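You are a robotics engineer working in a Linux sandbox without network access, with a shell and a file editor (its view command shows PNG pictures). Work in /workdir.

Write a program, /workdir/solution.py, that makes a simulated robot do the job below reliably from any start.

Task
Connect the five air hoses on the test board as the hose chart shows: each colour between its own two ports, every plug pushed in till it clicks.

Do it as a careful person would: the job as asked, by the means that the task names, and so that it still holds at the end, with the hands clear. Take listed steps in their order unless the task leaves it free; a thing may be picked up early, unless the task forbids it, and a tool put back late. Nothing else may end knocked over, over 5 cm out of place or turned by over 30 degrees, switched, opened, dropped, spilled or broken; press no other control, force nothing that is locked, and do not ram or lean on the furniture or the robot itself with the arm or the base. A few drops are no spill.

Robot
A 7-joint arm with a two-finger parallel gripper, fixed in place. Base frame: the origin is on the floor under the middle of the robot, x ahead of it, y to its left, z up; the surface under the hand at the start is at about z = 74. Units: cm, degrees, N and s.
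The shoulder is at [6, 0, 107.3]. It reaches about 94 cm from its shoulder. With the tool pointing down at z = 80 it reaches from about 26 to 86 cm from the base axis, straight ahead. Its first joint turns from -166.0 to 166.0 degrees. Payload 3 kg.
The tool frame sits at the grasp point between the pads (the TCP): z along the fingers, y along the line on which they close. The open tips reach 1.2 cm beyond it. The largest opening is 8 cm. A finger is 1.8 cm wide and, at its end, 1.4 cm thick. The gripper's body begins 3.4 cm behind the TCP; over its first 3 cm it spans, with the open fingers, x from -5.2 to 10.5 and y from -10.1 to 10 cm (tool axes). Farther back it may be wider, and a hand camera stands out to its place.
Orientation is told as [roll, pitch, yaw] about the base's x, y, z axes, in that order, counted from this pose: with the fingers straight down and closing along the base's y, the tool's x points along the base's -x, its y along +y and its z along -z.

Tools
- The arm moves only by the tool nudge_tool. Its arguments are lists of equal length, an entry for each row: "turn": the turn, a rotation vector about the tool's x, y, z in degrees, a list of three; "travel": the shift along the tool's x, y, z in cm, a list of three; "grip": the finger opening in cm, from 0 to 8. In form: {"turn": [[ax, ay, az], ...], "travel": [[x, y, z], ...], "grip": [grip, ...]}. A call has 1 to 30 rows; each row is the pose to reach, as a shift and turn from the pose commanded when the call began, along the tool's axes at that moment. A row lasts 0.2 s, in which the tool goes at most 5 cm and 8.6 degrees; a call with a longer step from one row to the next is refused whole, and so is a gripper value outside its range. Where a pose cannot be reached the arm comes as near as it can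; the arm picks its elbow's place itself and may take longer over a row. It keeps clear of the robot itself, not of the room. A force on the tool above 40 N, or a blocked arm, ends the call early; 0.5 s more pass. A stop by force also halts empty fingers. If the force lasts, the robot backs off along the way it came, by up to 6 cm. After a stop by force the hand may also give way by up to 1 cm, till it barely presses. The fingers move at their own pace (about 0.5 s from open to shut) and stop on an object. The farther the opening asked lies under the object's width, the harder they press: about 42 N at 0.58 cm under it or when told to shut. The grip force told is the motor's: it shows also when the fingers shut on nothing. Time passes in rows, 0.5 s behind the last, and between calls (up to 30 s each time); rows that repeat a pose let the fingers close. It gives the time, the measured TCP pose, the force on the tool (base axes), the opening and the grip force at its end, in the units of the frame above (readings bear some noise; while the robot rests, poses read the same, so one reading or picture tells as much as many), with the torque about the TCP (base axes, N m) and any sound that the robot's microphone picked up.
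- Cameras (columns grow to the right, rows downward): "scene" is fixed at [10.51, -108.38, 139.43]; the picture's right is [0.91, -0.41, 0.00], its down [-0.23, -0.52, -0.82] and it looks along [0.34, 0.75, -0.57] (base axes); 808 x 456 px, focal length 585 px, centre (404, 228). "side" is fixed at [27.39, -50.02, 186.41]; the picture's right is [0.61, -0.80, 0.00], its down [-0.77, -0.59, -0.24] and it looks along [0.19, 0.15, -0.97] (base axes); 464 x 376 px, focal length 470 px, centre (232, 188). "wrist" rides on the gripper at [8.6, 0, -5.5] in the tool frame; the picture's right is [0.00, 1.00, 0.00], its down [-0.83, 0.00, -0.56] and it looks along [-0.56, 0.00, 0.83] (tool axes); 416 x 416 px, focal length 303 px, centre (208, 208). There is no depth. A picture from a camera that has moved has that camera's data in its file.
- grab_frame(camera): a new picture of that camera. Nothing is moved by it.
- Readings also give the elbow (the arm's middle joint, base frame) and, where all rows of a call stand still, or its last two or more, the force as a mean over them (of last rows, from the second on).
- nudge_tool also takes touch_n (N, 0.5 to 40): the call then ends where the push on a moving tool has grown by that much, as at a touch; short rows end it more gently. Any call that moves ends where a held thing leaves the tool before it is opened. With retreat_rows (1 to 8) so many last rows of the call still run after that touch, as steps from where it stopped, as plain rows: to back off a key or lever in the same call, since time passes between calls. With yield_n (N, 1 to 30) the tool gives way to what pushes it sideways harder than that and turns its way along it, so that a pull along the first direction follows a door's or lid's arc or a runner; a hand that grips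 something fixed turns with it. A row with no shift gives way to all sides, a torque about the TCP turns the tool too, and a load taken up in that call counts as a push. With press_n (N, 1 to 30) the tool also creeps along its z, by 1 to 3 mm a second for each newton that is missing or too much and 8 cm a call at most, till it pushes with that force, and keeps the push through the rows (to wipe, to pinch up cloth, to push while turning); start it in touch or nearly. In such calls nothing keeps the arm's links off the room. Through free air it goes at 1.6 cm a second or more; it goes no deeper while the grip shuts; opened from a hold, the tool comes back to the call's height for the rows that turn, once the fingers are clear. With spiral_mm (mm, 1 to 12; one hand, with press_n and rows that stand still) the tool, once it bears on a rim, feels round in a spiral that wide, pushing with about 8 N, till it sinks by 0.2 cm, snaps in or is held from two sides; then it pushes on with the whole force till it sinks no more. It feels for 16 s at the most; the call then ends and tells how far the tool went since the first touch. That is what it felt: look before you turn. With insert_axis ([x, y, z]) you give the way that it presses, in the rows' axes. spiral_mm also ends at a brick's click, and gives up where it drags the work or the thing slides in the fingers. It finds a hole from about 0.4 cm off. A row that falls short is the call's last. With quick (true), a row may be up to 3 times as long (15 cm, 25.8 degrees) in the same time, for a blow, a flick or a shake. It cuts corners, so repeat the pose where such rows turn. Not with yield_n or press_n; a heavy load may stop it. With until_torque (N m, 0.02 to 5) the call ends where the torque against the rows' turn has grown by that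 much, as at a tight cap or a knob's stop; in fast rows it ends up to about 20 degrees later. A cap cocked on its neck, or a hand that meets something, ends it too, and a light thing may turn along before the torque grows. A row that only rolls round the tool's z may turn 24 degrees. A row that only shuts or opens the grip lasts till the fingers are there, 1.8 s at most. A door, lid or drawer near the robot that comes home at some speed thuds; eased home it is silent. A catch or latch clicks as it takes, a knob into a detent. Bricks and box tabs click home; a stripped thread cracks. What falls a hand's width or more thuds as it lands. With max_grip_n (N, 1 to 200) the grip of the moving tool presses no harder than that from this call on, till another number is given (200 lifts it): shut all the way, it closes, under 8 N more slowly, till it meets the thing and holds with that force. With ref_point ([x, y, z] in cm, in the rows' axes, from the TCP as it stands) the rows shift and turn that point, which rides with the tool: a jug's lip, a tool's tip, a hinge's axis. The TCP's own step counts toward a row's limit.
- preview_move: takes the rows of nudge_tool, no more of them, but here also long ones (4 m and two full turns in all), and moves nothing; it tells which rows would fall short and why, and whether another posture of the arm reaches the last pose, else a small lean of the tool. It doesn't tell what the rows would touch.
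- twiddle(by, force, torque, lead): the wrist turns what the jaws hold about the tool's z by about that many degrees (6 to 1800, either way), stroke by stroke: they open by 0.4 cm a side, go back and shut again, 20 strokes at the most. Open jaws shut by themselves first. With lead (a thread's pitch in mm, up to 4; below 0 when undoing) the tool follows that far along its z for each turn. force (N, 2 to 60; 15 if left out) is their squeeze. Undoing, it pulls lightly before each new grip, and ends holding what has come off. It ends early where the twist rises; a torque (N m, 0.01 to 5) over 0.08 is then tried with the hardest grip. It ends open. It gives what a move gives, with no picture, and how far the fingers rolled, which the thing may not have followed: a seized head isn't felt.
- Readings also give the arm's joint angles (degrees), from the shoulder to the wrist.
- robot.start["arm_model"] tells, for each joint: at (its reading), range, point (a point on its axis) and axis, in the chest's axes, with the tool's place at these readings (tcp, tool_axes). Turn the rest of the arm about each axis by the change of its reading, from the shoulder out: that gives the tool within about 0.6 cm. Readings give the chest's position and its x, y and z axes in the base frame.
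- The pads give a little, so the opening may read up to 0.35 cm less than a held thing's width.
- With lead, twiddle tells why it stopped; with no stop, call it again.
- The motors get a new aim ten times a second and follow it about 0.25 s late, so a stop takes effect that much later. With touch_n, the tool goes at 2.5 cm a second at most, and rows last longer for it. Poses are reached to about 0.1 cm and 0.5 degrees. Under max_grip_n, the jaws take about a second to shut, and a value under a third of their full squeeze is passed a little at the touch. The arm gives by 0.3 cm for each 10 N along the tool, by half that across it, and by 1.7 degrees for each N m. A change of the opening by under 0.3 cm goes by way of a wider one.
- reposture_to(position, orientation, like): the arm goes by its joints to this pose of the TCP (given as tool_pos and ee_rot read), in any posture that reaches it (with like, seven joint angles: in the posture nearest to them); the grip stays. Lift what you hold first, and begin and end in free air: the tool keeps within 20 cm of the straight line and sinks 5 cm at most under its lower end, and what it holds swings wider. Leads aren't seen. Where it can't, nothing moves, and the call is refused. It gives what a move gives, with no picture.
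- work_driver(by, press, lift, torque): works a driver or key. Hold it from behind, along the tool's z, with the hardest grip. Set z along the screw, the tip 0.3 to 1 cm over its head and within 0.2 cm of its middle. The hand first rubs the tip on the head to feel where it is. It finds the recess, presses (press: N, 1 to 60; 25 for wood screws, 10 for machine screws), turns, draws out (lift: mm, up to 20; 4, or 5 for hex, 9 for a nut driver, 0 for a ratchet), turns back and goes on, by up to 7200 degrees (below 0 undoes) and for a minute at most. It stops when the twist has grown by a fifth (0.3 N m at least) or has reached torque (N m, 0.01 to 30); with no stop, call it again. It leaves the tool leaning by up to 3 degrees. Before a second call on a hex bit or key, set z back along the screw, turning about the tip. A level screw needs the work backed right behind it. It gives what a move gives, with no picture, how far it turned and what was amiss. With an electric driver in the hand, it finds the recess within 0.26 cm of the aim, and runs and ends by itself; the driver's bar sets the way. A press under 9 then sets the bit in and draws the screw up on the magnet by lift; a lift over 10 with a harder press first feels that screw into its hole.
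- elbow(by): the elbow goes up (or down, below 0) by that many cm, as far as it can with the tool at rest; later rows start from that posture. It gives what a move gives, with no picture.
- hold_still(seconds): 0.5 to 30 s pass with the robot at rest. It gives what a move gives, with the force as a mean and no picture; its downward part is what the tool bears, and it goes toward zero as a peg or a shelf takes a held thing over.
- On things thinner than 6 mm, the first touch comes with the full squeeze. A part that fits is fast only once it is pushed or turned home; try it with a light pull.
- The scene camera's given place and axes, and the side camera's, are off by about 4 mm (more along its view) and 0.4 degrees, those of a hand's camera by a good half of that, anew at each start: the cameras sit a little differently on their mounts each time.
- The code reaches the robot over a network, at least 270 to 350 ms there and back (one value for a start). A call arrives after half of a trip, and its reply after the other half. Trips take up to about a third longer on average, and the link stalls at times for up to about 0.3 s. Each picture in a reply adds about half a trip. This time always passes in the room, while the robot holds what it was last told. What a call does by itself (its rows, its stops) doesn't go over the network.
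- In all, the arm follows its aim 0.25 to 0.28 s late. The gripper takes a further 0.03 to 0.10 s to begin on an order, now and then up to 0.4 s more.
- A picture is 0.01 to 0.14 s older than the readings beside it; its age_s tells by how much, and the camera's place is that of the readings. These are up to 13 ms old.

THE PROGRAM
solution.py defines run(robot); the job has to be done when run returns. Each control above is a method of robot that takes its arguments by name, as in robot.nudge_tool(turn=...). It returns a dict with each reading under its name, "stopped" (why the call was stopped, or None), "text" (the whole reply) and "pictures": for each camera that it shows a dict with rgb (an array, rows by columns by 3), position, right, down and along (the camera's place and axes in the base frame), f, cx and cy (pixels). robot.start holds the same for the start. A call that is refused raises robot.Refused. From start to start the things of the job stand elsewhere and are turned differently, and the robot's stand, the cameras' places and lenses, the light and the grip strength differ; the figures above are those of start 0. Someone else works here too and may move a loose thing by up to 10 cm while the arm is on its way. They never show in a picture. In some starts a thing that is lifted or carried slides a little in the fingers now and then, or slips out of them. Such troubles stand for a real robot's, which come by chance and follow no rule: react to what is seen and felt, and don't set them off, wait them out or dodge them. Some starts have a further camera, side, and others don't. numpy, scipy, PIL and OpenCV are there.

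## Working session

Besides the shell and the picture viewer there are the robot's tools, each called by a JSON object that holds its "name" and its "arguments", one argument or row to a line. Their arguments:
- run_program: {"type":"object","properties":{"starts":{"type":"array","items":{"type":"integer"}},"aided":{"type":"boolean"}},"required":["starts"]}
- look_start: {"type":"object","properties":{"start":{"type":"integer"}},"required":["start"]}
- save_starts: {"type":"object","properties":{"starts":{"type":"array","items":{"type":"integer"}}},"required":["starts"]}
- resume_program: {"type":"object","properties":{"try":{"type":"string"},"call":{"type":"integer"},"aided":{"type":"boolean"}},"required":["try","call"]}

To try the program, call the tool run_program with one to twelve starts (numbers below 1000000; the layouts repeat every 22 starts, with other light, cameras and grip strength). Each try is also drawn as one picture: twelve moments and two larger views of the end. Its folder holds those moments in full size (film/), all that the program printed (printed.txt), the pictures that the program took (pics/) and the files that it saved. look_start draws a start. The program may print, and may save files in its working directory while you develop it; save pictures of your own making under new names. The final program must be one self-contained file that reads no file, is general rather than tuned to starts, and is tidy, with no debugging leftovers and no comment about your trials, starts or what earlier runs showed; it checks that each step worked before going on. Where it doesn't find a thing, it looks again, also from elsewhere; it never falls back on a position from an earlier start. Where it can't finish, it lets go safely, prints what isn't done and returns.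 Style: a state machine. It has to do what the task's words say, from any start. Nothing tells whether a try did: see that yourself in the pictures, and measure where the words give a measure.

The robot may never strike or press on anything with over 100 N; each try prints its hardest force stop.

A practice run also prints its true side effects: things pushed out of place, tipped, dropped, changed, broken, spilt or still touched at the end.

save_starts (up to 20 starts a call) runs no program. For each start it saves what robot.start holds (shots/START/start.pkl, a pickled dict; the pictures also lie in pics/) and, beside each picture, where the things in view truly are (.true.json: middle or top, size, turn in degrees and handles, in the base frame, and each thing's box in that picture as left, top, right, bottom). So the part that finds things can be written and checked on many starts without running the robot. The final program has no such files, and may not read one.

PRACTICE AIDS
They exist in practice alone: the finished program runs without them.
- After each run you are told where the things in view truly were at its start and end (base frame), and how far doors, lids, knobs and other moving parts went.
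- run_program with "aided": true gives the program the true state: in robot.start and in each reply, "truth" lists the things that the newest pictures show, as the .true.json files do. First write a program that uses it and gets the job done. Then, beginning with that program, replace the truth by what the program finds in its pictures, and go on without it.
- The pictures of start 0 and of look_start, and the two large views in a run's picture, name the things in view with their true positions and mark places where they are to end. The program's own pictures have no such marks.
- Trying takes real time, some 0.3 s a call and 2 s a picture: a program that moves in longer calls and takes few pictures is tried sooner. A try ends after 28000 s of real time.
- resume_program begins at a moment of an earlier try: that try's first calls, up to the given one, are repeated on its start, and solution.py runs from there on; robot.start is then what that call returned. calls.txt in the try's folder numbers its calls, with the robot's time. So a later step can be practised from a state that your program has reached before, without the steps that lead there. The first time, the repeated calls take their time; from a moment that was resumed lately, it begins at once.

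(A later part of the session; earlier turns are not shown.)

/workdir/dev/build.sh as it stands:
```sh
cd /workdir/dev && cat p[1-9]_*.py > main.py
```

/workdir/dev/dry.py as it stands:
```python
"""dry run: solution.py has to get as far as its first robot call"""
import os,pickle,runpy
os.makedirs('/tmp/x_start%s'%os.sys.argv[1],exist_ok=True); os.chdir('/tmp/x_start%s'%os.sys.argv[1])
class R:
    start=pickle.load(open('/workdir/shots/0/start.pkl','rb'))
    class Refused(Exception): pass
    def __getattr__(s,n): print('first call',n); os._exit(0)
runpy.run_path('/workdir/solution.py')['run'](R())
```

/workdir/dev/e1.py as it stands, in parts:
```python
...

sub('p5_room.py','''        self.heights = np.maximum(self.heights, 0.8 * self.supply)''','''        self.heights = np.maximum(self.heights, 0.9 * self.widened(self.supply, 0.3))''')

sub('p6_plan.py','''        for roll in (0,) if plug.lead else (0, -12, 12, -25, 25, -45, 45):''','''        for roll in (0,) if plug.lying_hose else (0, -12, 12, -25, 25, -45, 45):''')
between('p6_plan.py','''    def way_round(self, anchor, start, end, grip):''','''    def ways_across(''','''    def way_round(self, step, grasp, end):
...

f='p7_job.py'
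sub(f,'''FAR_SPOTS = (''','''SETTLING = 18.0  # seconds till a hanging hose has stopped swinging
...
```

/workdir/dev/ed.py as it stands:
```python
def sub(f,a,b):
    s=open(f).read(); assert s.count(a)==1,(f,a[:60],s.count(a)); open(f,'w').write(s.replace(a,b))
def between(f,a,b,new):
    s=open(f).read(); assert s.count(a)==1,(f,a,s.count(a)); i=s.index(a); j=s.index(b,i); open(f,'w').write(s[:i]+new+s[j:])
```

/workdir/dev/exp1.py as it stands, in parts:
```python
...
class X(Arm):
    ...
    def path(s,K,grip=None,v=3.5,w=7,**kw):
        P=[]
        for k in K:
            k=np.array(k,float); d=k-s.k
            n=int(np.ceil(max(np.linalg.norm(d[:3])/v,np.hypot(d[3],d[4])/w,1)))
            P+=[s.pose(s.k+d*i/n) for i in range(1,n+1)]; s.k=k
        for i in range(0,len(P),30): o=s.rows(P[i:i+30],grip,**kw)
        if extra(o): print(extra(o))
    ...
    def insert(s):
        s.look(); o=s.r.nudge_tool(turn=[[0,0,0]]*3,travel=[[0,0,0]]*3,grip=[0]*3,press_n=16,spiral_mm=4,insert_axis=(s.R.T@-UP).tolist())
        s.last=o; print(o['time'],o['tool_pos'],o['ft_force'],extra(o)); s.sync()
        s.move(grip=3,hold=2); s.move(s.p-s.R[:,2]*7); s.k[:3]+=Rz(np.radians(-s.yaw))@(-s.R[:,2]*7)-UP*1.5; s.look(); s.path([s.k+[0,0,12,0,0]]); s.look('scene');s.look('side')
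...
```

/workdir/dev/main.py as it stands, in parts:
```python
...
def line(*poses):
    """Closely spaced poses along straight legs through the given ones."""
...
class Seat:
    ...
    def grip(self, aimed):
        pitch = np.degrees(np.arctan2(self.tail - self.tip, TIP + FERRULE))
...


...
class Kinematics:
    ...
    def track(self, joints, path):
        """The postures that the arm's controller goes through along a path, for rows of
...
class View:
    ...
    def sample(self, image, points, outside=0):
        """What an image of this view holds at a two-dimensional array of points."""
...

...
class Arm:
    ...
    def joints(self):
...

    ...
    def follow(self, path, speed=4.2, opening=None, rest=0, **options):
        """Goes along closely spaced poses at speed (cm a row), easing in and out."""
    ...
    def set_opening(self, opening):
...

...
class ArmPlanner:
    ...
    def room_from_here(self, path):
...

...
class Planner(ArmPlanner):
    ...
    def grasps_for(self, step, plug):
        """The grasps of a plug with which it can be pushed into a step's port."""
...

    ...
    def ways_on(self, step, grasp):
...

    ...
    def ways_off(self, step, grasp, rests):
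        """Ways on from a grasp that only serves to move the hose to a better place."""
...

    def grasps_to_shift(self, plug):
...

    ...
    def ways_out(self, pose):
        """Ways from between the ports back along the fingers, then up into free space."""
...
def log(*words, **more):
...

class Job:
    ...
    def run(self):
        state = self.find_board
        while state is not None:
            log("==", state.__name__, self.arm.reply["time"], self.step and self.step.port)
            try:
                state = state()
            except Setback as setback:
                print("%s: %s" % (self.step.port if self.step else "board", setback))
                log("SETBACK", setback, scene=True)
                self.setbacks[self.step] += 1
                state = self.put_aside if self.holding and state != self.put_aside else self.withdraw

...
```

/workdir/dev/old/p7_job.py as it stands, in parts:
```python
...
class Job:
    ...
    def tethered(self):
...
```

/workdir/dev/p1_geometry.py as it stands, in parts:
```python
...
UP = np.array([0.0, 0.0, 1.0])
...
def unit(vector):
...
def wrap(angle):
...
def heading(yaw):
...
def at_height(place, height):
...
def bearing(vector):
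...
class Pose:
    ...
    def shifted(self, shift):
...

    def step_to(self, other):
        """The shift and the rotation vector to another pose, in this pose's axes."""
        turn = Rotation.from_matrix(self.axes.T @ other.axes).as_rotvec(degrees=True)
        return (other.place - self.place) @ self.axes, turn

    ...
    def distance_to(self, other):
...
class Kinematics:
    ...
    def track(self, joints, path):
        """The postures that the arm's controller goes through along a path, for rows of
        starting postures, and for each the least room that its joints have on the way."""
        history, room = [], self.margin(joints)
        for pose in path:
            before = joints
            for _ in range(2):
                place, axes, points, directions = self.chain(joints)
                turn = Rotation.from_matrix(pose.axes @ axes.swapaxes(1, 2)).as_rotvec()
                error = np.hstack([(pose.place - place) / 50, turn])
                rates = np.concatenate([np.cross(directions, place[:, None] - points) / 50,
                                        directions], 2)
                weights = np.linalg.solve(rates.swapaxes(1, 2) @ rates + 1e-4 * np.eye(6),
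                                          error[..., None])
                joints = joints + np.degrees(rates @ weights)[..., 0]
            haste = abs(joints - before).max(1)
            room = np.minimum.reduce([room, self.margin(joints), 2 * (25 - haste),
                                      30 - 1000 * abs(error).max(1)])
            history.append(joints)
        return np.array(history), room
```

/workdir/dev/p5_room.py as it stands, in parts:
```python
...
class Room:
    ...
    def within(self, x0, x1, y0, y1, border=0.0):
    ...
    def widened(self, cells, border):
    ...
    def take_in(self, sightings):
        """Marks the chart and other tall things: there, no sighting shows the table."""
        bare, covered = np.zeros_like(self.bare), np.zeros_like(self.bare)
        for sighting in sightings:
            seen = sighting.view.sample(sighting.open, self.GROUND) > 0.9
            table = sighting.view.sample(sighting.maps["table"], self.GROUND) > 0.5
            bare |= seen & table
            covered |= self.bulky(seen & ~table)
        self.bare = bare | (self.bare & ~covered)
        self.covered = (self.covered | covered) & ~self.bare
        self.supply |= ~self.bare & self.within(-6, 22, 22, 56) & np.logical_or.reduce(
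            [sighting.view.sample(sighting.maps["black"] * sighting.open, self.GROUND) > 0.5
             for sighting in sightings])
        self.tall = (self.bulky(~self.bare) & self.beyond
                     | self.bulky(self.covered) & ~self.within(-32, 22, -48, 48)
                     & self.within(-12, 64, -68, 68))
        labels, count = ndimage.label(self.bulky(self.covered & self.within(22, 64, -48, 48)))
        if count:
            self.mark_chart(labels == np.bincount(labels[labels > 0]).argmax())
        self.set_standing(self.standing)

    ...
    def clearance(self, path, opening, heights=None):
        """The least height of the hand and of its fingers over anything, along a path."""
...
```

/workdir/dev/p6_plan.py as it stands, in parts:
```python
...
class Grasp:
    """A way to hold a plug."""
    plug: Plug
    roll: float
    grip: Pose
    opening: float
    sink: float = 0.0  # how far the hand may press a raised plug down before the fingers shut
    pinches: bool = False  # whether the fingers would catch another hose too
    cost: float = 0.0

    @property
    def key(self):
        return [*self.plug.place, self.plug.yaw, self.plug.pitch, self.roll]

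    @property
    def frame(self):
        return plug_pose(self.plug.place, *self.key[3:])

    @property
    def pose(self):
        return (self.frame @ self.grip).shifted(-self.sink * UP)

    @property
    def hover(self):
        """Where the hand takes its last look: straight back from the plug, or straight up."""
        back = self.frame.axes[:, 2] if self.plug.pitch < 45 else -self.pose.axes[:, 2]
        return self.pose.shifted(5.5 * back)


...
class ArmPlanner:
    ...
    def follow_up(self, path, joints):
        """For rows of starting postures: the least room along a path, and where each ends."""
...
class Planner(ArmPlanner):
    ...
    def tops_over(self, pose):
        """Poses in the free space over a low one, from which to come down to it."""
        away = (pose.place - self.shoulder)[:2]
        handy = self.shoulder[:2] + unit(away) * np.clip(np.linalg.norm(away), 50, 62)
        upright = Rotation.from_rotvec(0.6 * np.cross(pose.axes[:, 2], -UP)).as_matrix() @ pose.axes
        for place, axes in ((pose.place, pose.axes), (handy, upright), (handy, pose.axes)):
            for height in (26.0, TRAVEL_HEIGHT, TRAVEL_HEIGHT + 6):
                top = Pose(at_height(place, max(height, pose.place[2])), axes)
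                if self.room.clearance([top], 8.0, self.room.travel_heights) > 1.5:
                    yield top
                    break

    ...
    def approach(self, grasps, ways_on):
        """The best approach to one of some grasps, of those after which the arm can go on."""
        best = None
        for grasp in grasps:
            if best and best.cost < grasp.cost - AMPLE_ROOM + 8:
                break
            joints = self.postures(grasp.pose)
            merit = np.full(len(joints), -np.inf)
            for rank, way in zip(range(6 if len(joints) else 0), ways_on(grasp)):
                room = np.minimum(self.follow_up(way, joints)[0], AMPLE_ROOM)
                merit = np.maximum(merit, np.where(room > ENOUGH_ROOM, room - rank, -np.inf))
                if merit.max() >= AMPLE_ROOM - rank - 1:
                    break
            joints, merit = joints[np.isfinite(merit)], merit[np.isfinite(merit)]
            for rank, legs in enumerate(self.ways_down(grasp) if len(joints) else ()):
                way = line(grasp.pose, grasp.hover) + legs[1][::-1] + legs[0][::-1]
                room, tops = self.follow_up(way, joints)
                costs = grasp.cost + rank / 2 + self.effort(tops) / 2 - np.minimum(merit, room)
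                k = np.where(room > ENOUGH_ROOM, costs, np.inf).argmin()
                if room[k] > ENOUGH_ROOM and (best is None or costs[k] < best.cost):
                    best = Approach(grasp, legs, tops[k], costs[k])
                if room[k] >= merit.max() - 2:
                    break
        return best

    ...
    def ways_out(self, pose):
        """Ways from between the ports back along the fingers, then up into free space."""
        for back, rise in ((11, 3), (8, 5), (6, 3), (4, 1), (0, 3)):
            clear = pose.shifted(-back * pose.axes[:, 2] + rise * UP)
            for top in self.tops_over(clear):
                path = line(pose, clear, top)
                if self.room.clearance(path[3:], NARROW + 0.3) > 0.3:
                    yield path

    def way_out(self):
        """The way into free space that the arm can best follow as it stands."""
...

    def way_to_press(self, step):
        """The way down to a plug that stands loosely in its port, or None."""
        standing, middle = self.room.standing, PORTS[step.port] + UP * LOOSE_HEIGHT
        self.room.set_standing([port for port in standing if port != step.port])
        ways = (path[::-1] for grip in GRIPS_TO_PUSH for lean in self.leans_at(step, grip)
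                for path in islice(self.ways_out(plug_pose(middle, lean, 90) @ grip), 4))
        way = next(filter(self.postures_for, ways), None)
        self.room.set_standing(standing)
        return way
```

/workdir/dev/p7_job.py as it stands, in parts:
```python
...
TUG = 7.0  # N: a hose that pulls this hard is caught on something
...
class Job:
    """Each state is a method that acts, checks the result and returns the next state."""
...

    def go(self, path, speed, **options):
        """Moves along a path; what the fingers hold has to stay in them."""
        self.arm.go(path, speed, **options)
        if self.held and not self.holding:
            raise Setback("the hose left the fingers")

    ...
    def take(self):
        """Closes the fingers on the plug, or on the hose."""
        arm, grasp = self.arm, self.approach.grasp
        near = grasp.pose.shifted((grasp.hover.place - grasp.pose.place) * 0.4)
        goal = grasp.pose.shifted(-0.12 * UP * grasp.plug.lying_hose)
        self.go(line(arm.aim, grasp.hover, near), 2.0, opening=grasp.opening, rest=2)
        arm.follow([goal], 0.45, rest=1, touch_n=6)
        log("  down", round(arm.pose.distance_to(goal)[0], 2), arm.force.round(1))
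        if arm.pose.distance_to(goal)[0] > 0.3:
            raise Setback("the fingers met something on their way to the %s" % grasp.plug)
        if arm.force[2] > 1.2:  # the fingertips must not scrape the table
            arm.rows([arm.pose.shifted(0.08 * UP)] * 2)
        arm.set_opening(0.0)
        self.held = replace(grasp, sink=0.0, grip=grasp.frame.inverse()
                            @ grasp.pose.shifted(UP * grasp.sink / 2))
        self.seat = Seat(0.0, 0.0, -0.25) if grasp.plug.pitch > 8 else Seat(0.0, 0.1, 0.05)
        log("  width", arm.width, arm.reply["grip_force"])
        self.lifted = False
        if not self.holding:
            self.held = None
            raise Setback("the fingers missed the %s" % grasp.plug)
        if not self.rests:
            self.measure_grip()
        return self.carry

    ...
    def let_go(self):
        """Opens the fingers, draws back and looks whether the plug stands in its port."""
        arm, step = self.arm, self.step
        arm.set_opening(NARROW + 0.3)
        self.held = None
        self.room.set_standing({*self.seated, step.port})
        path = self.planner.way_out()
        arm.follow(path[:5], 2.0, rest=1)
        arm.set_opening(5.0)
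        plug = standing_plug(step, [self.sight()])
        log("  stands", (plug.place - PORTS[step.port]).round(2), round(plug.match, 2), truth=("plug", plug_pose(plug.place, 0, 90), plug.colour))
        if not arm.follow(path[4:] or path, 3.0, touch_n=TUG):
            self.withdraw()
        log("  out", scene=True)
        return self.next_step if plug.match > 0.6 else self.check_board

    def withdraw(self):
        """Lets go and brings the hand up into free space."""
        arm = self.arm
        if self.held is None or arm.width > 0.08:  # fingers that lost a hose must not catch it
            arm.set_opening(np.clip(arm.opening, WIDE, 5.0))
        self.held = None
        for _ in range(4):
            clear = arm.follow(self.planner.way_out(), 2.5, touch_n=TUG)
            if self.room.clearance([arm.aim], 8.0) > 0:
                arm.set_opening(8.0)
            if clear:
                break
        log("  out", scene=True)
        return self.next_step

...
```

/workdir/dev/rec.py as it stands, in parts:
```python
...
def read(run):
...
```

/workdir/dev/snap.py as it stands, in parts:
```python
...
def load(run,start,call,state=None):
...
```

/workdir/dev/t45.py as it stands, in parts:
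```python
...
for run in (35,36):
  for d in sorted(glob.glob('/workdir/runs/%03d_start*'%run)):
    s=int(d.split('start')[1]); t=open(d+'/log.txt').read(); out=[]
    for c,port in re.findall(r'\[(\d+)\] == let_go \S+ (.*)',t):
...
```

```bash
cd /workdir/dev; export OMP_NUM_THREADS=1; cat > t48.py <<'EOF'
import snap,sys,re,why,glob
from main import *
np.set_printoptions(suppress=True,precision=1,linewidth=200)
for run in (35,36):
  for d in sorted(glob.glob('/workdir/runs/%03d_start*'%run)):
    s=int(d.split('start')[1]); t=open(d+'/log.txt').read()
    for m in re.finditer(r'close \[(.*?)\] (\S+) (\S+) .*\n(?:.*\n){0,2}?\[(\d+)\] SETBACK cannot get at',t):
        c=int(m[4]); J=snap.load(run,s,c,'withdraw'); P=J.planner; A=J.approach; K=P.kinematics
        p=replace(A.grasp.plug,place=np.array(m[1].split(),float),yaw=float(m[2]),pitch=float(m[3]))
        way=sum(A.legs,[]); h,_=K.track(A.joints[None],[J.arm.board@q for q in way])
        G=P.grasps_to_shift(p) if J.rests else P.grasps_for(J.step,p)
        print(s,c,J.step.port,'shift' if J.rests else 'fetch','planned',A.grasp.plug.place,round(A.grasp.plug.yaw),round(A.grasp.plug.pitch),'seen',p.place,p.yaw,p.pitch,'slant',round(np.degrees(np.arccos(A.grasp.grip.axes[0,2]))),len(G),'grasps')
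        print('    joints plan',h[-1,0].round(),'real',J.arm.joints.round())
        o=[]
        for g in G[:6]:
            ways=list(islice(P.ways_off(J.step,g,J.rests) if J.rests else P.ways_on(J.step,g),8))
            o.append('%d/%d: down %d on %s'%(np.degrees(np.arccos(g.grip.axes[0,2]))+.5,g.roll,max(P.room_from_here(line(g.hover,g.pose)),-99),max([max(int(P.room_from_here(line(g.hover,g.pose)+w)),-99) for w in ways],default=None)))
        print('    ',' | '.join(o))
EOF
python t48.py
```

```text
126 133 AIR 2 fetch planned [16.6 26.1  0.8] 12 5 seen [16.6 26.1  0.9] 12.0 14.9 slant 46 6 grasps
    joints plan [-124.  -36.  120.  144.  131.   42.   54.] real [-48.  25.  35. 135. 149.  11.   0.]
     46/0: down 10 on -36 | 42/0: down 9 on -36 | 38/0: down 9 on -35 | 46/0: down 10 on -36 | 50/0: down 12 on -37 | 55/0: down 12 on -40
126 439 PUSH P shift planned [18.  37.1  0.7] 21 0 seen [18.  37.2  0.8] 21.6 7.4 slant 90 0 grasps
    joints plan [ 121.  -38. -124.  135.  -58.   37. -159.] real [ 122.  -36. -125.  135.  -56.   36. -160.]
     
126 523 PUSH P fetch planned [20.9 32.4  0.8] 1 9 seen [20.9 32.4  0.7] 0.6 0.0 slant 55 4 grasps
    joints plan [ 102.  -55. -116.  135. -112.   34. -111.] real [ 103.  -52. -117.  135. -111.   32. -110.]
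     42/0: down -19 on -19 | 46/0: down -16 on -16 | 50/0: down -11 on -11 | 55/0: down -8 on -8
128 123 PUSHER IN shift planned [13.5 15.4  0.2] -79 0 seen [13.5 15.4  0.2] -74.9 0.0 slant 90 2 grasps
    joints plan [  84.   26.    2.  127.   -2.   27. -102.] real [  80.   27.    6.  126.   -6.   27. -100.]
     90/0: down 29 on 29 | 90/0: down 29 on 29
129 393 PUSH A fetch planned [ 12.6 -31.    1.2] -33 25 seen [ 12.7 -31.    1.1] -39.0 14.3 slant 46 14 grasps
    joints plan [  29.   59.   18.   75.   -2.   32. -191.] real [  28.   58.   19.   76.   -3.   32. -190.]
     46/0: down -6 on -6 | 42/0: down -8 on -8 | 38/0: down -12 on -12 | 42/-12: down -14 on -14 | 42/12: down -2 on -2 | 46/0: down -5 on -5
131 278 PUSH A fetch planned [ 24.1 -23.8   0.8] -12 0 seen [ 24.1 -23.8   0.9] -10.2 7.8 slant 50 6 grasps
    joints plan [  25.   47.  -11.  104.  -56.  -20. -132.] real [  25.   47.  -10.  105.  -54.  -19. -134.]
     46/0: down -17 on -17 | 42/0: down -19 on -19 | 38/0: down -26 on -26 | 46/0: down -20 on -20 | 50/0: down -11 on -11 | 55/0: down -8 on -8
112 298 PUSH P fetch planned [18.6 34.7  0.9] 11 10 seen [18.6 34.7  0.7] 9.1 0.0 slant 55 4 grasps
    joints plan [  34.   26.  -21.  144.  -26.  -14. -147.] real [  35.   26.  -22.  143.  -32.  -14. -142.]
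     42/0: down -23 on -23 | 46/0: down -18 on -18 | 50/0: down -13 on -13 | 55/0: down -6 on -6
112 336 PUSH P fetch planned [16.6 38.9  0.7] 29 0 seen [16.6 38.8  0.7] 27.6 0.0 slant 46 4 grasps
    joints plan [-68. -79. 111. 145. 148.  56.  95.] real [-70. -75. 111. 144. 148.  54.  91.]
     42/0: down 1 on 1 | 46/0: down 5 on 0 | 50/0: down -3 on -3 | 55/0: down -3 on -3
112 374 PUSH P shift planned [18.3 34.2  0.9] 10 10 seen [18.3 34.2  0.7] 8.9 0.0 slant 45 6 grasps
    joints plan [ 39.  30. -22. 148.  -6. -31. 200.] real [ 84.  45. -55. 133. 132.  20.  89.]
     45/0: down 1 on 1 | 60/0: down 23 on 0 | 75/0: down -14 on -22 | 90/0: down -31 on -33 | 105/0: down -37 on -38 | 90/0: down 21 on 21
116 257 PUSH P shift planned [12.8 40.8  0.7] 37 0 seen [12.8 40.8  0.7] 35.5 0.0 slant 60 0 grasps
    joints plan [  64.   35.    6.  126.  -17.  -11. -176.] real [  64.   35.    6.  126.  -19.  -11. -174.]
     
117 154 LIFT P shift planned [19.2 32.9  0.7] 98 0 seen [19.2 32.9  0.7] 96.6 0.0 slant 105 0 grasps
    joints plan [-120.  -31.  136.  135.   14.   26.   89.] real [-119.  -31.  136.  135.   15.   26.   88.]
     
117 229 AIR 2 fetch planned [18.9 20.2  0.8] -4 6 seen [18.8 20.2  1.1] -6.4 19.5 slant 46 14 grasps
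    joints plan [-100.  -66.  112.  143.  139.   44.   95.] real [-101.  -62.  113.  142.  138.   41.   92.]
     46/0: down 7 on -3 | 42/0: down 12 on -1 | 38/0: down 17 on 0 | 42/-12: down 12 on 1 | 42/12: down 12 on -4 | 46/0: down 7 on -3
117 442 PUSH P fetch planned [ 9.1 43.7  1.3] 57 4 seen [ 9.2 43.7  0.9] 55.7 12.3 slant 38 6 grasps
    joints plan [-81. -43. 110. 155. 136.  64.  45.] real [-84. -37. 112. 154. 135.  60.  40.]
     46/0: down 13 on -2 | 42/0: down 13 on -1 | 38/0: down 13 on 0 | 46/0: down 13 on -2 | 50/0: down 13 on -3 | 55/0: down -2 on -3
118 815 PUSHER IN fetch planned [ 12.7 -20.7   1.4] -33 30 seen [ 12.6 -20.7   1.4] -34.8 29.1 slant 38 2 grasps
    joints plan [  41.   46.   10.   99.   14.   15. -195.] real [  31.   47.   19.   99.   -5.   15. -182.]
     38/0: down -2 on -2 | 38/-12: down -6 on -6
118 977 PUSHER IN fetch planned [ 9.6 41.7  0.9] 124 12 seen [ 9.5 41.7  0.7] 121.8 0.0 slant 38 0 grasps
    joints plan [ 98.  33.   3. 115.  42.  59.  36.] real [ 95.  32.   7. 115.  40.  58.  38.]
     
120 303 PUSH P fetch planned [17.5 38.3  0.7] 10 0 seen [17.5 38.2  0.7] 10.2 0.0 slant 55 4 grasps
    joints plan [  49.   48.   50.  120. -120.   24.  -89.] real [  49.   49.   50.  120. -119.   25.  -89.]
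     42/0: down -9 on -9 | 46/0: down -7 on -7 | 50/0: down -2 on -2 | 55/0: down 0 on 0
120 319 PUSH P fetch planned [17.5 38.2  0.7] 10 0 seen [17.5 38.2  0.7] 10.3 0.0 slant 55 4 grasps
    joints plan [  49.   49.   50.  120. -120.   25.  -89.] real [  49.   48.   50.  120. -120.   25.  -88.]
     42/0: down -9 on -9 | 46/0: down -7 on -7 | 50/0: down -2 on -2 | 55/0: down 0 on 0
121 403 PUSH A fetch planned [ 17.7 -32.1   1. ] -42 -1 seen [ 17.7 -32.1   0.9] -42.8 12.7 slant 50 6 grasps
    joints plan [ -79.   56.   26.   90. -100.    2. -110.] real [ -56.   52.   -3.   94.  -66.  -14. -125.]
     46/0: down -24 on -24 | 42/0: down -19 on -19 | 38/0: down -9 on -9 | 46/0: down -26 on -26 | 50/0: down -29 on -29 | 55/0: down -37 on -37
```

```bash
cd /workdir/dev; export OMP_NUM_THREADS=1; cat scen.py; cat > /tmp/e.py <<'EOF'
from ed import *
between('p5_room.py','        self.supply |= ~self.bare','        self.tall = (self.bulky','''        black = [sighting.view.sample(sighting.maps["black"] * sighting.open, self.GROUND) > 0.5
                 for sighting in sightings]
        supply = np.any(black + [self.supply], 0) & ~self.bare & self.within(-6, 22, 22, 56)
        labels, _ = ndimage.label(self.widened(supply, 0.3))
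        self.supply = supply & (np.bincount(labels.ravel())[labels] * self.CELL ** 2 > 8)
''')
sub('p6_plan.py','''                room, tops = self.follow_up(way, joints)
''','''                room, tops = self.follow_up(way, joints)
                room_down, ends = self.follow_up(way[::-1], tops)
                room = np.minimum.reduce([room, room_down, 24 - abs(ends - joints).max(1)])
''')
sub('p1_geometry.py','''    def step_to(self, other):''','''    def righted(self, share):
        """This pose of the tool, turned by a share of the way to fingers straight down."""
        turn = Rotation.from_rotvec(share * np.cross(self.axes[:, 2], -UP))
        return Pose(self.place, turn.as_matrix() @ self.axes)

    def step_to(self, other):''')
sub('p6_plan.py','''        upright = Rotation.from_rotvec(0.6 * np.cross(pose.axes[:, 2], -UP)).as_matrix() @ pose.axes
''','''        upright = pose.righted(0.6).axes
''')
sub('p6_plan.py','''        for back, rise in ((11, 3), (8, 5), (6, 3), (4, 1), (0, 3)):
            clear = pose.shifted(-back * pose.axes[:, 2] + rise * UP)
''','''        for back, rise, share in ((11, 3, 0), (8, 5, 0), (6, 3, 0), (8, 3, 0.3), (6, 2, 0.5),
                                  (4, 1, 0), (4, 2, 0.5), (2.5, 2, 0.5), (0, 3, 0)):
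            clear = pose.righted(share).shifted(-back * pose.axes[:, 2] + rise * UP)
''')
sub('p6_plan.py','''    def way_to_press(self, step):''','''    def ways_to_unhook(self):
        """Short ways on which a hose that pulls at the hand goes slack and may slide off it."""
        here, pull = self.arm.aim, unit(self.arm.force)
        slack = here.shifted(3 * pull)
        back = bearing(np.cross(here.axes[:, 1], UP))
        back += 180 * (heading(back) @ here.axes[:, 2] > 0)
        first = bearing(pull + 0.4 * heading(back))
        for yaw in (first, back, back + 90, back - 90, back + 180):
            paths = (line(here, slack, slack.righted(share).shifted(far * heading(yaw)))
                     for far, share in ((7, 0.5), (5, 1.0), (3, 1.0)))
            yield from islice((path for path in paths if self.room.clearance(path, 8.0) > 0
                               and self.room_from_here(path) > 1), 1)

    def way_to_press(self, step):''')
between('p7_job.py','''        for _ in range(4):
            clear = arm.follow''','''        log("  out", scene=True)
        return self.next_step

    def check_board''','''        for attempt in range(8):
            ways = list(planner.ways_to_unhook()) if self.hooked else []
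            if ways:
                log("  unhook", attempt, len(ways), arm.force.round(1), scene=True)
                arm.follow(ways[attempt % len(ways)], 1.5, touch_n=TUG)
            clear = arm.follow(planner.way_out(), 2.5, touch_n=TUG)
            if clear or attempt and self.room.clearance([arm.aim], 8.0) > 0:
                arm.set_opening(8.0)
            if (clear or attempt > 2 and not arm.reply["stopped"]) and not self.hooked:
                break
''')
sub('p7_job.py','''        """Lets go and brings the hand up into free space."""
        arm = self.arm
''','''        """Lets go and brings the hand up into free space, without any hose on it."""
        arm, planner = self.arm, self.planner
''')
sub('p7_job.py','''    def go(self, path, speed, **options):''','''    @property
    def hooked(self):
        """Whether a hose pulls the raised hand down."""
        force = self.arm.force
        return self.arm.aim.place[2] > 12 and force[2] < -1.0 and np.linalg.norm(force) > 2.0

    def go(self, path, speed, **options):''')
sub('p7_job.py','''        if not arm.follow(path[4:] or path, 3.0, touch_n=TUG):
''','''        if not arm.follow(path[4:] or path, 3.0, rest=2, touch_n=TUG) or self.hooked:
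''')
sub('p7_job.py','''        arm.follow([goal], 0.45, rest=1, touch_n=6)
''','''        for _ in range(2):
            if not arm.follow([goal], 0.45, rest=1, touch_n=6) or arm.pose.distance_to(goal)[0] < 0.25:
                break
''')
EOF
PYTHONPATH=. python /tmp/e.py && sh build.sh && python strip.py
cat > t49.py <<'EOF'
# force readings at the top after each way out
import glob,re,dbg,numpy as np
F=[]
for d in sorted(glob.glob('/workdir/runs/036_start*')):
    s=int(d.split('start')[1]); t=open(d+'/log.txt').read(); L=dbg.load(36,s)
    for c in re.findall(r'\[(\d+)\] +out',t):
        c=int(c)
        while L[c][0]!='nudge_tool': c-=1
        r=L[c][2]; f=np.array(r.get('mean force',r['ft_force'])); F.append((np.linalg.norm(f),f[2],s,c,'mean force' in r))
F.sort(); print(len(F),np.percentile([f[0] for f in F],[50,90,97])); print([tuple(np.round(f,1).tolist()) for f in F[-14:]])
EOF
python t49.py
```

```text
"""practice scenarios that put a plugged-in hose's loose end in awkward places"""
import os,main,wrap
from main import Setback,replace
def go(robot,SC):
    sc=SC[int(os.getcwd().split('start')[-1])]; S=main.STEPS; by={s.port:s for s in S}
    if sc=='edge':
        S[:]=[replace(by['LIFT UP'],leans=(45,30,60,20),trails=(-135,-130,-140,-125)),by['LIFT A']]
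    if sc=='supply':
        S[:]=[replace(by['AIR 1'],trails=(88,84,92,80)),by['PUSH P']]
    if sc in('edge','supply'): main.Planner.can_go_on=lambda *a:True
    if sc=='drop':
        push,done=main.Job.push,set()
        def dropping(self):
            if self.planner.tethered(self.step) and self.step not in done:
                done.add(self.step); self.arm.set_opening(2.6); self.held=None
                raise Setback('practice drop')
            return push(self)
        dropping.__name__='push'; main.Job.push=dropping
    if sc=='pop':
        push,done=main.Job.push,set()
        def popping(self):
            nxt=push(self); a=self.arm
            if self.step.port in('PUSHER IN','LIFT UP','AIR 2','PUSH A') and self.step not in done:
                done.add(self.step); p=a.pose
                a.follow([p.shifted(main.UP*1.3)],0.3,rest=2); a.follow([p.shifted(main.UP*0.4)],0.2,rest=1,touch_n=2.5); self.pops=a.pops
                main.log('  practice pop',a.pops,a.pose.place-p.place)
            return nxt
        popping.__name__='push'; main.Job.push=popping
    wrap.go(robot)
unused __matmul__
unused __str__
long 2010 103
2181 lines
214 [0.5 1.2 1.5]
[(1.3, -0.7, 117.0, 138.0, 0.0), (1.3, -1.1, 122.0, 174.0, 0.0), (1.3, -0.8, 118.0, 123.0, 0.0), (1.3, -1.3, 112.0, 115.0, 0.0), (1.4, -0.2, 113.0, 357.0, 0.0), (1.4, 0.9, 122.0, 262.0, 0.0), (1.5, 0.7, 113.0, 138.0, 0.0), (1.5, 0.9, 115.0, 324.0, 0.0), (1.6, -0.7, 114.0, 171.0, 0.0), (1.6, 1.1, 113.0, 84.0, 0.0), (2.3, -1.7, 118.0, 761.0, 1.0), (5.8, -4.0, 118.0, 659.0, 1.0), (8.0, -6.5, 118.0, 391.0, 1.0), (8.0, -6.5, 118.0, 391.0, 1.0)]
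```

```bash
cd /workdir/dev; export OMP_NUM_THREADS=1; cat > /tmp/e.py <<'EOF'
from ed import *
sub('p7_job.py','''            if (clear or attempt > 2 and not arm.reply["stopped"]) and not self.hooked:''','''            if (clear or attempt > 2) and not self.hooked:''')
sub('p7_job.py','''            if not arm.follow([goal], 0.45, rest=1, touch_n=6) or arm.pose.distance_to(goal)[0] < 0.25:
''','''            free = arm.follow([goal], 0.45, rest=1, touch_n=6)
            if not free or arm.pose.distance_to(goal)[0] < 0.25:
''')
sub('scen.py','''    wrap.go(robot)''','''    if sc=='hook':
        let_go=main.Job.let_go
        def hooking(self):
            P=self.planner
            if P.tethered(self.step):
                def once():
                    del P.way_out; h=self.arm.aim; f=main.unit(main.at_height(h.axes[:,2],0))
                    return main.line(h,h.shifted(main.UP*4+f*1.5),h.shifted(main.UP*22+f*1.5))
                P.way_out=once
            return let_go(self)
        hooking.__name__='let_go'; main.Job.let_go=hooking
    wrap.go(robot)''')
EOF
PYTHONPATH=. python /tmp/e.py && sh build.sh && python strip.py; python - <<'EOF'
import re
s=open('t44.py').read()
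s=s[:s.index('for back')]+'''
for path in P.ways_out(pose): print(len(path),path[5].place.round(1),P.room_from_here(path).round(1))
p=P.way_out(); print([q.place.round(1).tolist() for q in p[:8]],p[6].axes[:,2].round(2))
'''
open('t44.py','w').write(s)
EOF
python t44.py; python t45.py
```

```text
unused __matmul__
unused __str__
2182 lines
(377, 'let_go') [[-164.0, 164.0], [-99.0, 99.0], [-164.0, 164.0], [33.0, 168.0], [-164.0, 164.0], [-33.0, 140.0], [-209.0, 119.0]] [  70.7   53.3    6.4   81.6  -17.   105.1 -187.7] [-41.58929682  23.49873699  33.28856162]
23 [11.   6.1 11.7] 4.2
23 [11.   6.1 11.7] 4.2
23 [11.   6.1 11.7] 4.2
25 [ 9.7  6.1 10.3] 5.8
25 [ 9.7  6.1 10.3] 5.8
25 [ 9.7  6.1 10.3] 5.8
25 [8.5 6.  9.6] 5.8
25 [8.5 6.  9.6] 5.8
25 [8.5 6.  9.6] 5.8
26 [7.6 6.  9. ] 5.8
26 [7.6 6.  9. ] 5.8
26 [7.6 6.  9. ] 5.8
[[6.0, 6.0, 6.7], [7.0, 6.0, 7.7], [8.0, 6.0, 8.7], [9.0, 6.0, 9.7], [10.0, 6.1, 10.7], [11.0, 6.1, 11.7], [12.0, 6.1, 12.7], [13.0, 6.1, 13.7]] [-0.74 -0.01 -0.68]
110 ['PUSH P 6.5 r6.4']
111 ['LIFT UP 4.5 r6.2']
126 ['LIFT P 5.6 r17.2', 'AIR 1 5.6 r29.5', 'PUSH A 6.4 r2.9']
127 ['LIFT UP 5.0 r6.1']
128 ['LIFT UP 2.8 r-5.3']
129 ['LIFT UP 2.8 r-2.6', 'PUSHER OUT 5.6 r14.0']
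130 ['LIFT UP 0.0 r-4.0']
131 ['LIFT UP 4.7 r4.1', 'LIFT A 4.9 r29.5', 'PUSH P 6.3 r5.7']
112 ['AIR 2 5.4 r8.3', 'PUSH P 5.9 r4.4']
113 ['LIFT UP 4.7 r-2.9']
114 []
115 ['LIFT UP 2.9 r-4.8', 'LIFT P 6.4 r2.0', 'PUSHER OUT 5.0 r4.4']
116 ['AIR 2 5.0 r28.5', 'PUSH A 5.5 r18.5']
117 []
118 ['LIFT UP 2.8 r-3.0', 'AIR 1 6.5 r29.6']
119 ['LIFT UP 6.2 r5.8']
120 ['LIFT UP 0.0 r-0.9']
121 ['AIR 2 5.0 r1.2']
122 ['LIFT P 5.6 r17.3']
123 ['PUSH B 4.5 r10.6']
```

```bash
cd /workdir/dev; export OMP_NUM_THREADS=1; cat > ../solution.py <<'EOF'
import sys; sys.path.insert(0,'/workdir/dev')
import scen
def run(robot):
    scen.go(robot,{118:'hook',114:'hook',115:'hook',123:'hook'})
EOF
python -u dry.py 118
```

```text
first call grab_frame
```

{"name": "run_program", "arguments": {
  "starts": [118,114,115,123],
  "aided": true
}}

```text
start 118: the program ran to its end; ended at 1884 s after 723 calls; force stops 0; side effects: none; picture: runs/037_start118/film.png
truly, at the start (base frame, cm): blue air hose middle [49.9, 53.3, 74.4]; blue hose plug middle [32.8, 56.0, 74.6], turned 83.0 degrees; blue hose plug middle [66.9, 49.2, 74.6], turned 73.0 degrees; blue air hose middle [6.4, 61.0, 74.4]; blue hose plug middle [-11.0, 61.0, 74.6], turned 90.0 degrees; blue hose plug middle [23.9, 61.0, 74.6], turned 90.0 degrees; red air hose middle [61.0, 54.5, 74.4]; red hose plug middle [44.1, 58.9, 74.6], turned 75.0 degrees; red hose plug middle [77.8, 49.9, 74.6], turned 75.0 degrees; yellow air hose middle [9.2, 56.9, 74.4]; yellow hose plug middle [-8.2, 56.6, 74.6], turned 91.0 degrees; yellow hose plug middle [26.6, 57.2, 74.6], turned 91.0 degrees; green air hose middle [5.3, 65.4, 74.4]; green hose plug middle [-12.1, 66.2, 74.6], turned 87.0 degrees; green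 hose plug middle [22.6, 64.6, 74.6], turned 87.0 degrees
truly, at the end (base frame, cm): blue air hose middle [13.0, 46.6, 88.8]; blue hose plug middle [18.9, 46.5, 80.5], turned -36.0 degrees; blue hose plug middle [11.1, 46.5, 80.0], turned 59.0 degrees; blue air hose middle [13.4, 36.8, 89.4]; blue hose plug middle [19.0, 37.0, 80.4], turned -153.0 degrees; blue hose plug middle [11.0, 37.0, 80.0], turned 139.0 degrees; red air hose middle [30.4, 47.5, 88.9]; red hose plug middle [37.7, 46.5, 80.9], turned 35.0 degrees; red hose plug middle [23.5, 46.6, 80.5], turned -150.0 degrees; yellow air hose middle [38.6, 46.5, 87.0]; yellow hose plug middle [45.1, 46.5, 80.8], turned 41.0 degrees; yellow hose plug middle [28.1, 46.5, 80.4], turned 126.0 degrees; green air hose middle [30.4, 37.9, 89.1]; green hose plug middle [38.7, 37.0, 80.8], turned 11.0 degrees; green hose plug middle [23.5, 37.1, 80.5], turned 132.0 degrees
AIR 1: the arm stopped short: stopped in row 3: the held thing left the tool; the commanded pose is now the measured one
PUSH A: the arm stopped short: stopped in row 7: the held thing left the tool; the commanded pose is now the measured one
PUSH A: the plug is not in its port
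All five hoses are connected.

start 114: the program ran to its end; ended at 3228 s after 1227 calls; force stops 3, the hardest at 42 N; side effects: none; picture: runs/037_start114/film.png
truly, at the start (base frame, cm): blue air hose middle [75.5, 3.9, 74.4]; blue hose plug middle [66.1, 18.6, 74.6], turned 33.0 degrees; blue hose plug middle [84.8, -10.8, 74.6], turned 33.0 degrees; blue air hose middle [47.2, 44.7, 74.4]; blue hose plug middle [34.9, 57.1, 74.6], turned 45.0 degrees; blue hose plug middle [59.5, 32.4, 74.6], turned 45.0 degrees; red air hose middle [84.0, 7.0, 74.4]; red hose plug middle [74.9, 21.9, 74.6], turned 32.0 degrees; red hose plug middle [93.1, -7.8, 74.6], turned 32.0 degrees; yellow air hose middle [40.0, 40.3, 74.4]; yellow hose plug middle [25.2, 49.4, 74.6], turned 58.0 degrees; yellow hose plug middle [54.9, 31.2, 74.6], turned 58.0 degrees; green air hose middle [49.0, 50.6, 74.4]; green hose plug middle [37.7, 63.8, 74.6], turned 40.0 degrees; green hose plug middle [60.2, 37.3, 74.6], turned 40.0 degrees
truly, at the end (base frame, cm): blue air hose middle [38.7, 25.5, 82.1]; blue hose plug middle [40.7, 32.1, 80.0], turned 42.0 degrees; blue hose plug middle [33.9, 25.5, 80.0], turned 93.0 degrees; blue air hose middle [34.7, 27.4, 86.3]; blue hose plug middle [39.5, 19.8, 80.6], turned 171.0 degrees; blue hose plug middle [31.2, 29.1, 76.1], turned 103.0 degrees; red air hose middle [56.6, 18.1, 84.8]; red hose plug middle [49.5, 23.2, 80.5], turned -79.0 degrees; red hose plug middle [59.7, 13.1, 80.8], turned -161.0 degrees; yellow air hose middle [61.4, 13.9, 86.0]; yellow hose plug middle [64.8, 7.9, 80.9], turned -10.0 degrees; yellow hose plug middle [52.8, 20.1, 80.4], turned 112.0 degrees; green air hose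 middle [47.9, 12.4, 89.1]; green hose plug middle [53.6, 5.9, 80.8], turned -34.0 degrees; green hose plug middle [42.8, 16.7, 80.5], turned 89.0 degrees
AIR 1: the arm stopped short: stopped in row 16: the force on the tool changed by as much as was asked; the commanded pose now lies on the row's line, as far along as the tool got
AIR 1: the fingers missed the blue hose at [  6.2 -26.4   0.2]
AIR 1: the blue hose at [  9.8 -28.8   0.2] is no longer there
AIR 1: the fingers met something on their way to the blue hose at [ 12.5 -36.8   0.2]
AIR 1: the fingers met something on their way to the blue hose at [ 11.3 -31.5   0.2]
AIR 1: cannot get at the blue plug at [12.   7.   0.8]
PUSH P: the arm stopped short: stopped in row 5: the held thing left the tool; the commanded pose is now the measured one
PUSH P: the arm stopped short: stopped in row 4: the held thing left the tool; the commanded pose is now the measured one
PUSH P: cannot get at the blue plug at [12.6 33.5  0.6]
PUSH P: the fingers missed the blue hose at [-1.4 24.9  4.6]
PUSH P: the arm stopped short: stopped in row 2: the force on the tool changed by as much as was asked; the commanded pose now lies on the row's line, as far along as the tool got
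PUSH P: the arm stopped short: stopped in row 7: the force on the tool changed by as much as was asked; the commanded pose now lies on the row's line, as far along as the tool got
PUSH P: the arm stopped short: the force on the tool passed its limit at 42 N (the readings are from after the stop); the commanded pose is now the measured one
AIR 2: the plug is not in its port
AIR 2: cannot get at the blue plug at [16.7 18.6  1.2]
PUSH P: found no blue plug that the hand can get at
PUSH P: found no blue plug that the hand can get at
Not done: no latched plug in PUSH P

start 115: the program ran to its end; ended at 2403 s after 964 calls; force stops 0; side effects: none; picture: runs/037_start115/film.png
truly, at the start (base frame, cm): blue air hose middle [46.7, 55.1, 74.4]; blue hose plug middle [29.3, 55.2, 74.6], turned 90.0 degrees; blue hose plug middle [64.1, 55.0, 74.6], turned 90.0 degrees; blue air hose middle [-4.3, 58.2, 74.4]; blue hose plug middle [-21.7, 58.5, 74.6], turned 89.0 degrees; blue hose plug middle [13.1, 57.9, 74.6], turned 89.0 degrees; red air hose middle [39.0, 60.1, 74.4]; red hose plug middle [21.6, 60.0, 74.6], turned 90.0 degrees; red hose plug middle [56.4, 60.2, 74.6], turned 90.0 degrees; yellow air hose middle [3.3, 54.2, 74.4]; yellow hose plug middle [-14.0, 52.6, 74.6], turned 95.0 degrees; yellow hose plug middle [20.6, 55.7, 74.6], turned 95.0 degrees; green air hose middle [9.1, 64.9, 74.4]; green hose plug middle [-8.2, 65.5, 74.6], turned 88.0 degrees; green hose plug middle [26.5, 64.3, 74.6], turned 88.0 degrees; hose chart middle [33.8, 81.8, 87.3], turned -12.0 degrees
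truly, at the end (base frame, cm): blue air hose middle [8.6, 47.6, 89.2]; blue hose plug middle [14.0, 46.6, 80.6], turned -74.0 degrees; blue hose plug middle [6.0, 46.5, 80.0], turned 33.0 degrees; blue air hose middle [8.3, 37.0, 89.4]; blue hose plug middle [6.0, 37.0, 80.0], turned -41.0 degrees; blue hose plug middle [14.0, 37.0, 80.4], turned 23.0 degrees; red air hose middle [26.1, 46.8, 88.8]; red hose plug middle [32.7, 46.5, 80.9], turned 4.0 degrees; red hose plug middle [18.5, 46.5, 80.5], turned 19.0 degrees; yellow air hose middle [33.3, 47.0, 88.2]; yellow hose plug middle [40.1, 46.5, 80.9], turned 14.0 degrees; yellow hose plug middle [23.1, 46.5, 80.4], turned -111.0 degrees; green air hose middle [26.0, 37.5, 89.3]; green hose plug middle [33.7, 37.0, 80.8], turned 20.0 degrees; green hose plug middle [18.6, 37.0, 80.5], turned 129.0 degrees
PUSH A: the plug is not in its port
PUSH A: the fingers missed the red hose at [  0.1 -20.2   4.8]
PUSH B: the plug is not in its port
PUSH B: cannot get at the yellow plug at [ 10.9 -24.7   0.6]
PUSH B: the arm stopped short: stopped in row 20: the force on the tool changed by as much as was asked; the commanded pose now lies on the row's line, as far along as the tool got
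PUSH B: the fingers do not hold the plug's body
All five hoses are connected.

start 123: the program ran to its end; ended at 1631 s after 578 calls; force stops 0; side effects: none; picture: runs/037_start123/film.png
truly, at the start (base frame, cm): blue air hose middle [51.1, -47.8, 74.4]; blue hose plug middle [50.7, -30.4, 74.6], turned 1.0 degrees; blue hose plug middle [51.5, -65.2, 74.6], turned 1.0 degrees; blue air hose middle [54.7, -4.7, 74.4]; blue hose plug middle [55.4, 12.7, 74.6], turned -2.0 degrees; blue hose plug middle [54.1, -22.1, 74.6], turned -2.0 degrees; red air hose middle [63.2, -43.0, 74.4]; red hose plug middle [59.7, -26.0, 74.6], turned 12.0 degrees; red hose plug middle [66.7, -60.0, 74.6], turned 12.0 degrees; yellow air hose middle [50.4, -0.4, 74.4]; yellow hose plug middle [50.8, 17.0, 74.6], turned -1.0 degrees; yellow hose plug middle [50.1, -17.8, 74.6], turned -1.0 degrees; green air hose middle [61.5, -1.4, 74.4]; green hose plug middle [63.8, 15.8, 74.6], turned -8.0 degrees; green hose plug middle [59.2, -18.7, 74.6], turned -8.0 degrees
truly, at the end (base frame, cm): blue air hose middle [42.8, -7.0, 87.8]; blue hose plug middle [41.6, -14.0, 80.4], turned -106.0 degrees; blue hose plug middle [41.5, -6.1, 80.0], turned -36.0 degrees; blue air hose middle [31.9, -7.9, 89.0]; blue hose plug middle [32.0, -6.0, 80.0], turned -114.0 degrees; blue hose plug middle [32.0, -14.0, 80.4], turned -66.0 degrees; red air hose middle [41.5, -25.1, 89.4]; red hose plug middle [41.5, -18.5, 80.4], turned -112.0 degrees; red hose plug middle [41.5, -32.7, 80.8], turned 91.0 degrees; yellow air hose middle [41.9, -32.5, 88.1]; yellow hose plug middle [41.5, -40.2, 80.8], turned -85.0 degrees; yellow hose plug middle [41.5, -23.1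, 80.4], turned 8.0 degrees; green air hose middle [32.1, -25.7, 89.3]; green hose plug middle [32.0, -18.6, 80.4], turned -114.0 degrees; green hose plug middle [32.0, -33.7, 80.8], turned 101.0 degrees
AIR 2: the arm stopped short: stopped in row 7: the held thing left the tool; the commanded pose is now the measured one
PUSH P: cannot get at the blue plug at [21.2 31.3  0.6]
PUSH P: cannot get at the blue plug at [21.5 31.6  0.6]
All five hoses are connected.
```

```bash
cd /workdir/dev; export OMP_NUM_THREADS=1; for s in 118 115 123 114; do echo "--- $s"; grep -E "== let_go|unhook|heard: pop|passed its limit" ../runs/037_start$s/log.txt | sed 's/\[\(.*\)\] == let_go [0-9.]* /\n\1 /; s/ \[\([0-9]*\) [a-z_]* t=.*heard: pop.*/POP@\1/; s/ \[\([0-9]*\) [a-z_]* t=.*passed its limit.*/LIMIT@\1/; s/\[[0-9]*\] *unhook//' | tr '\n' '~' | sed 's/~~/\n/g; s/~/ |/g; s/  */ /g' | cut -c1-260; echo; done
```

```text
--- 118
 |51 PUSHER IN
83 LIFT UP
115 LIFT P
140 AIR 2 | 0 5 [ 0.4 -1. -4.4]
172 LIFT A | 0 5 [ 0.3 0.2 -3. ] | 1 5 [-3.1 -0.2 -4.1]
242 PUSHER OUT
327 AIR 1
352 PUSH P | 1 5 [ 0.3 0.6 -4.3]
407 PUSH A | 0 5 [ 0.1 0.1 -3.4] | 1 5 [-3.8 -0. -5. ]
442 PUSH B | POP@444 | 2 5 [-0.3 -0.5 -2.8] | 3 5 [-0.3 -3.1 -3.8]
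696 PUSH A | 0 5 [ 0.1 0.1 -3.2] | 1 5 [-4.2 -0.5 -4.3] |

--- 115
 |53 PUSHER IN
84 LIFT UP
122 LIFT P
148 AIR 2 | 0 5 [ 0.1 -0.7 -3.9]
180 LIFT A | 0 5 [ 0.1 -0.1 -2.9]
217 PUSHER OUT
279 AIR 1
305 PUSH P | 1 5 [ 0.8 -0.4 -3.2] | 2 5 [-2.8 -0.8 -4.3]
341 PUSH A | 0 5 [ 0.3 0.2 -3.6] | 1 5 [-4. -0.4 -4.3]
375 PUSH B | POP@377 | 0 5 [-0. -1. -3.2] | 1 5 [ 0.3 1.9 -4.5] | 2 5 [-0.2 -2.6 -2. ] | 3 5 [ 4.7 1.3 -3.9] | POP@476
645 PUSH A | 0 5 [-0.2 0.2 -4. ] | 1 5 [-2.6 -0.5 -5.5]
940 PUSH B | 0 5 [-0.2 -1.7 -1.2] |

--- 123
 |51 PUSHER IN
84 LIFT UP
115 LIFT P
161 AIR 2
187 LIFT A | 1 2 [-0.5 -0.9 -4.7]
226 PUSHER OUT
259 AIR 1
491 PUSH P | 0 5 [-0. 0.1 -2.2]
522 PUSH A | 0 5 [-0.1 -0.4 -2.5]
553 PUSH B | 1 5 [ 0.7 -0.4 -3. ] |

--- 114
 |52 PUSHER IN
83 LIFT UP
114 LIFT P
139 AIR 2 | 0 5 [ 0.3 -0.7 -4.2]
171 LIFT A | 0 5 [ 0.3 0.4 -3.1] | 1 5 [-2.3 -1.1 -5.1]
237 PUSHER OUT | LIMIT@286
424 AIR 1 | LIMIT@719 | POP@802 |[803] SETBACK the arm stopped short: the force on the tool passed its limit at 42 N (the readings are from after the stop); the commanded pose is now the measured one
955 AIR 2
1164 PUSH A | 0 5 [ 0.3 1.1 -2.7]
1198 PUSH B | 3 5 [-0. -0.5 -3.2] |
```

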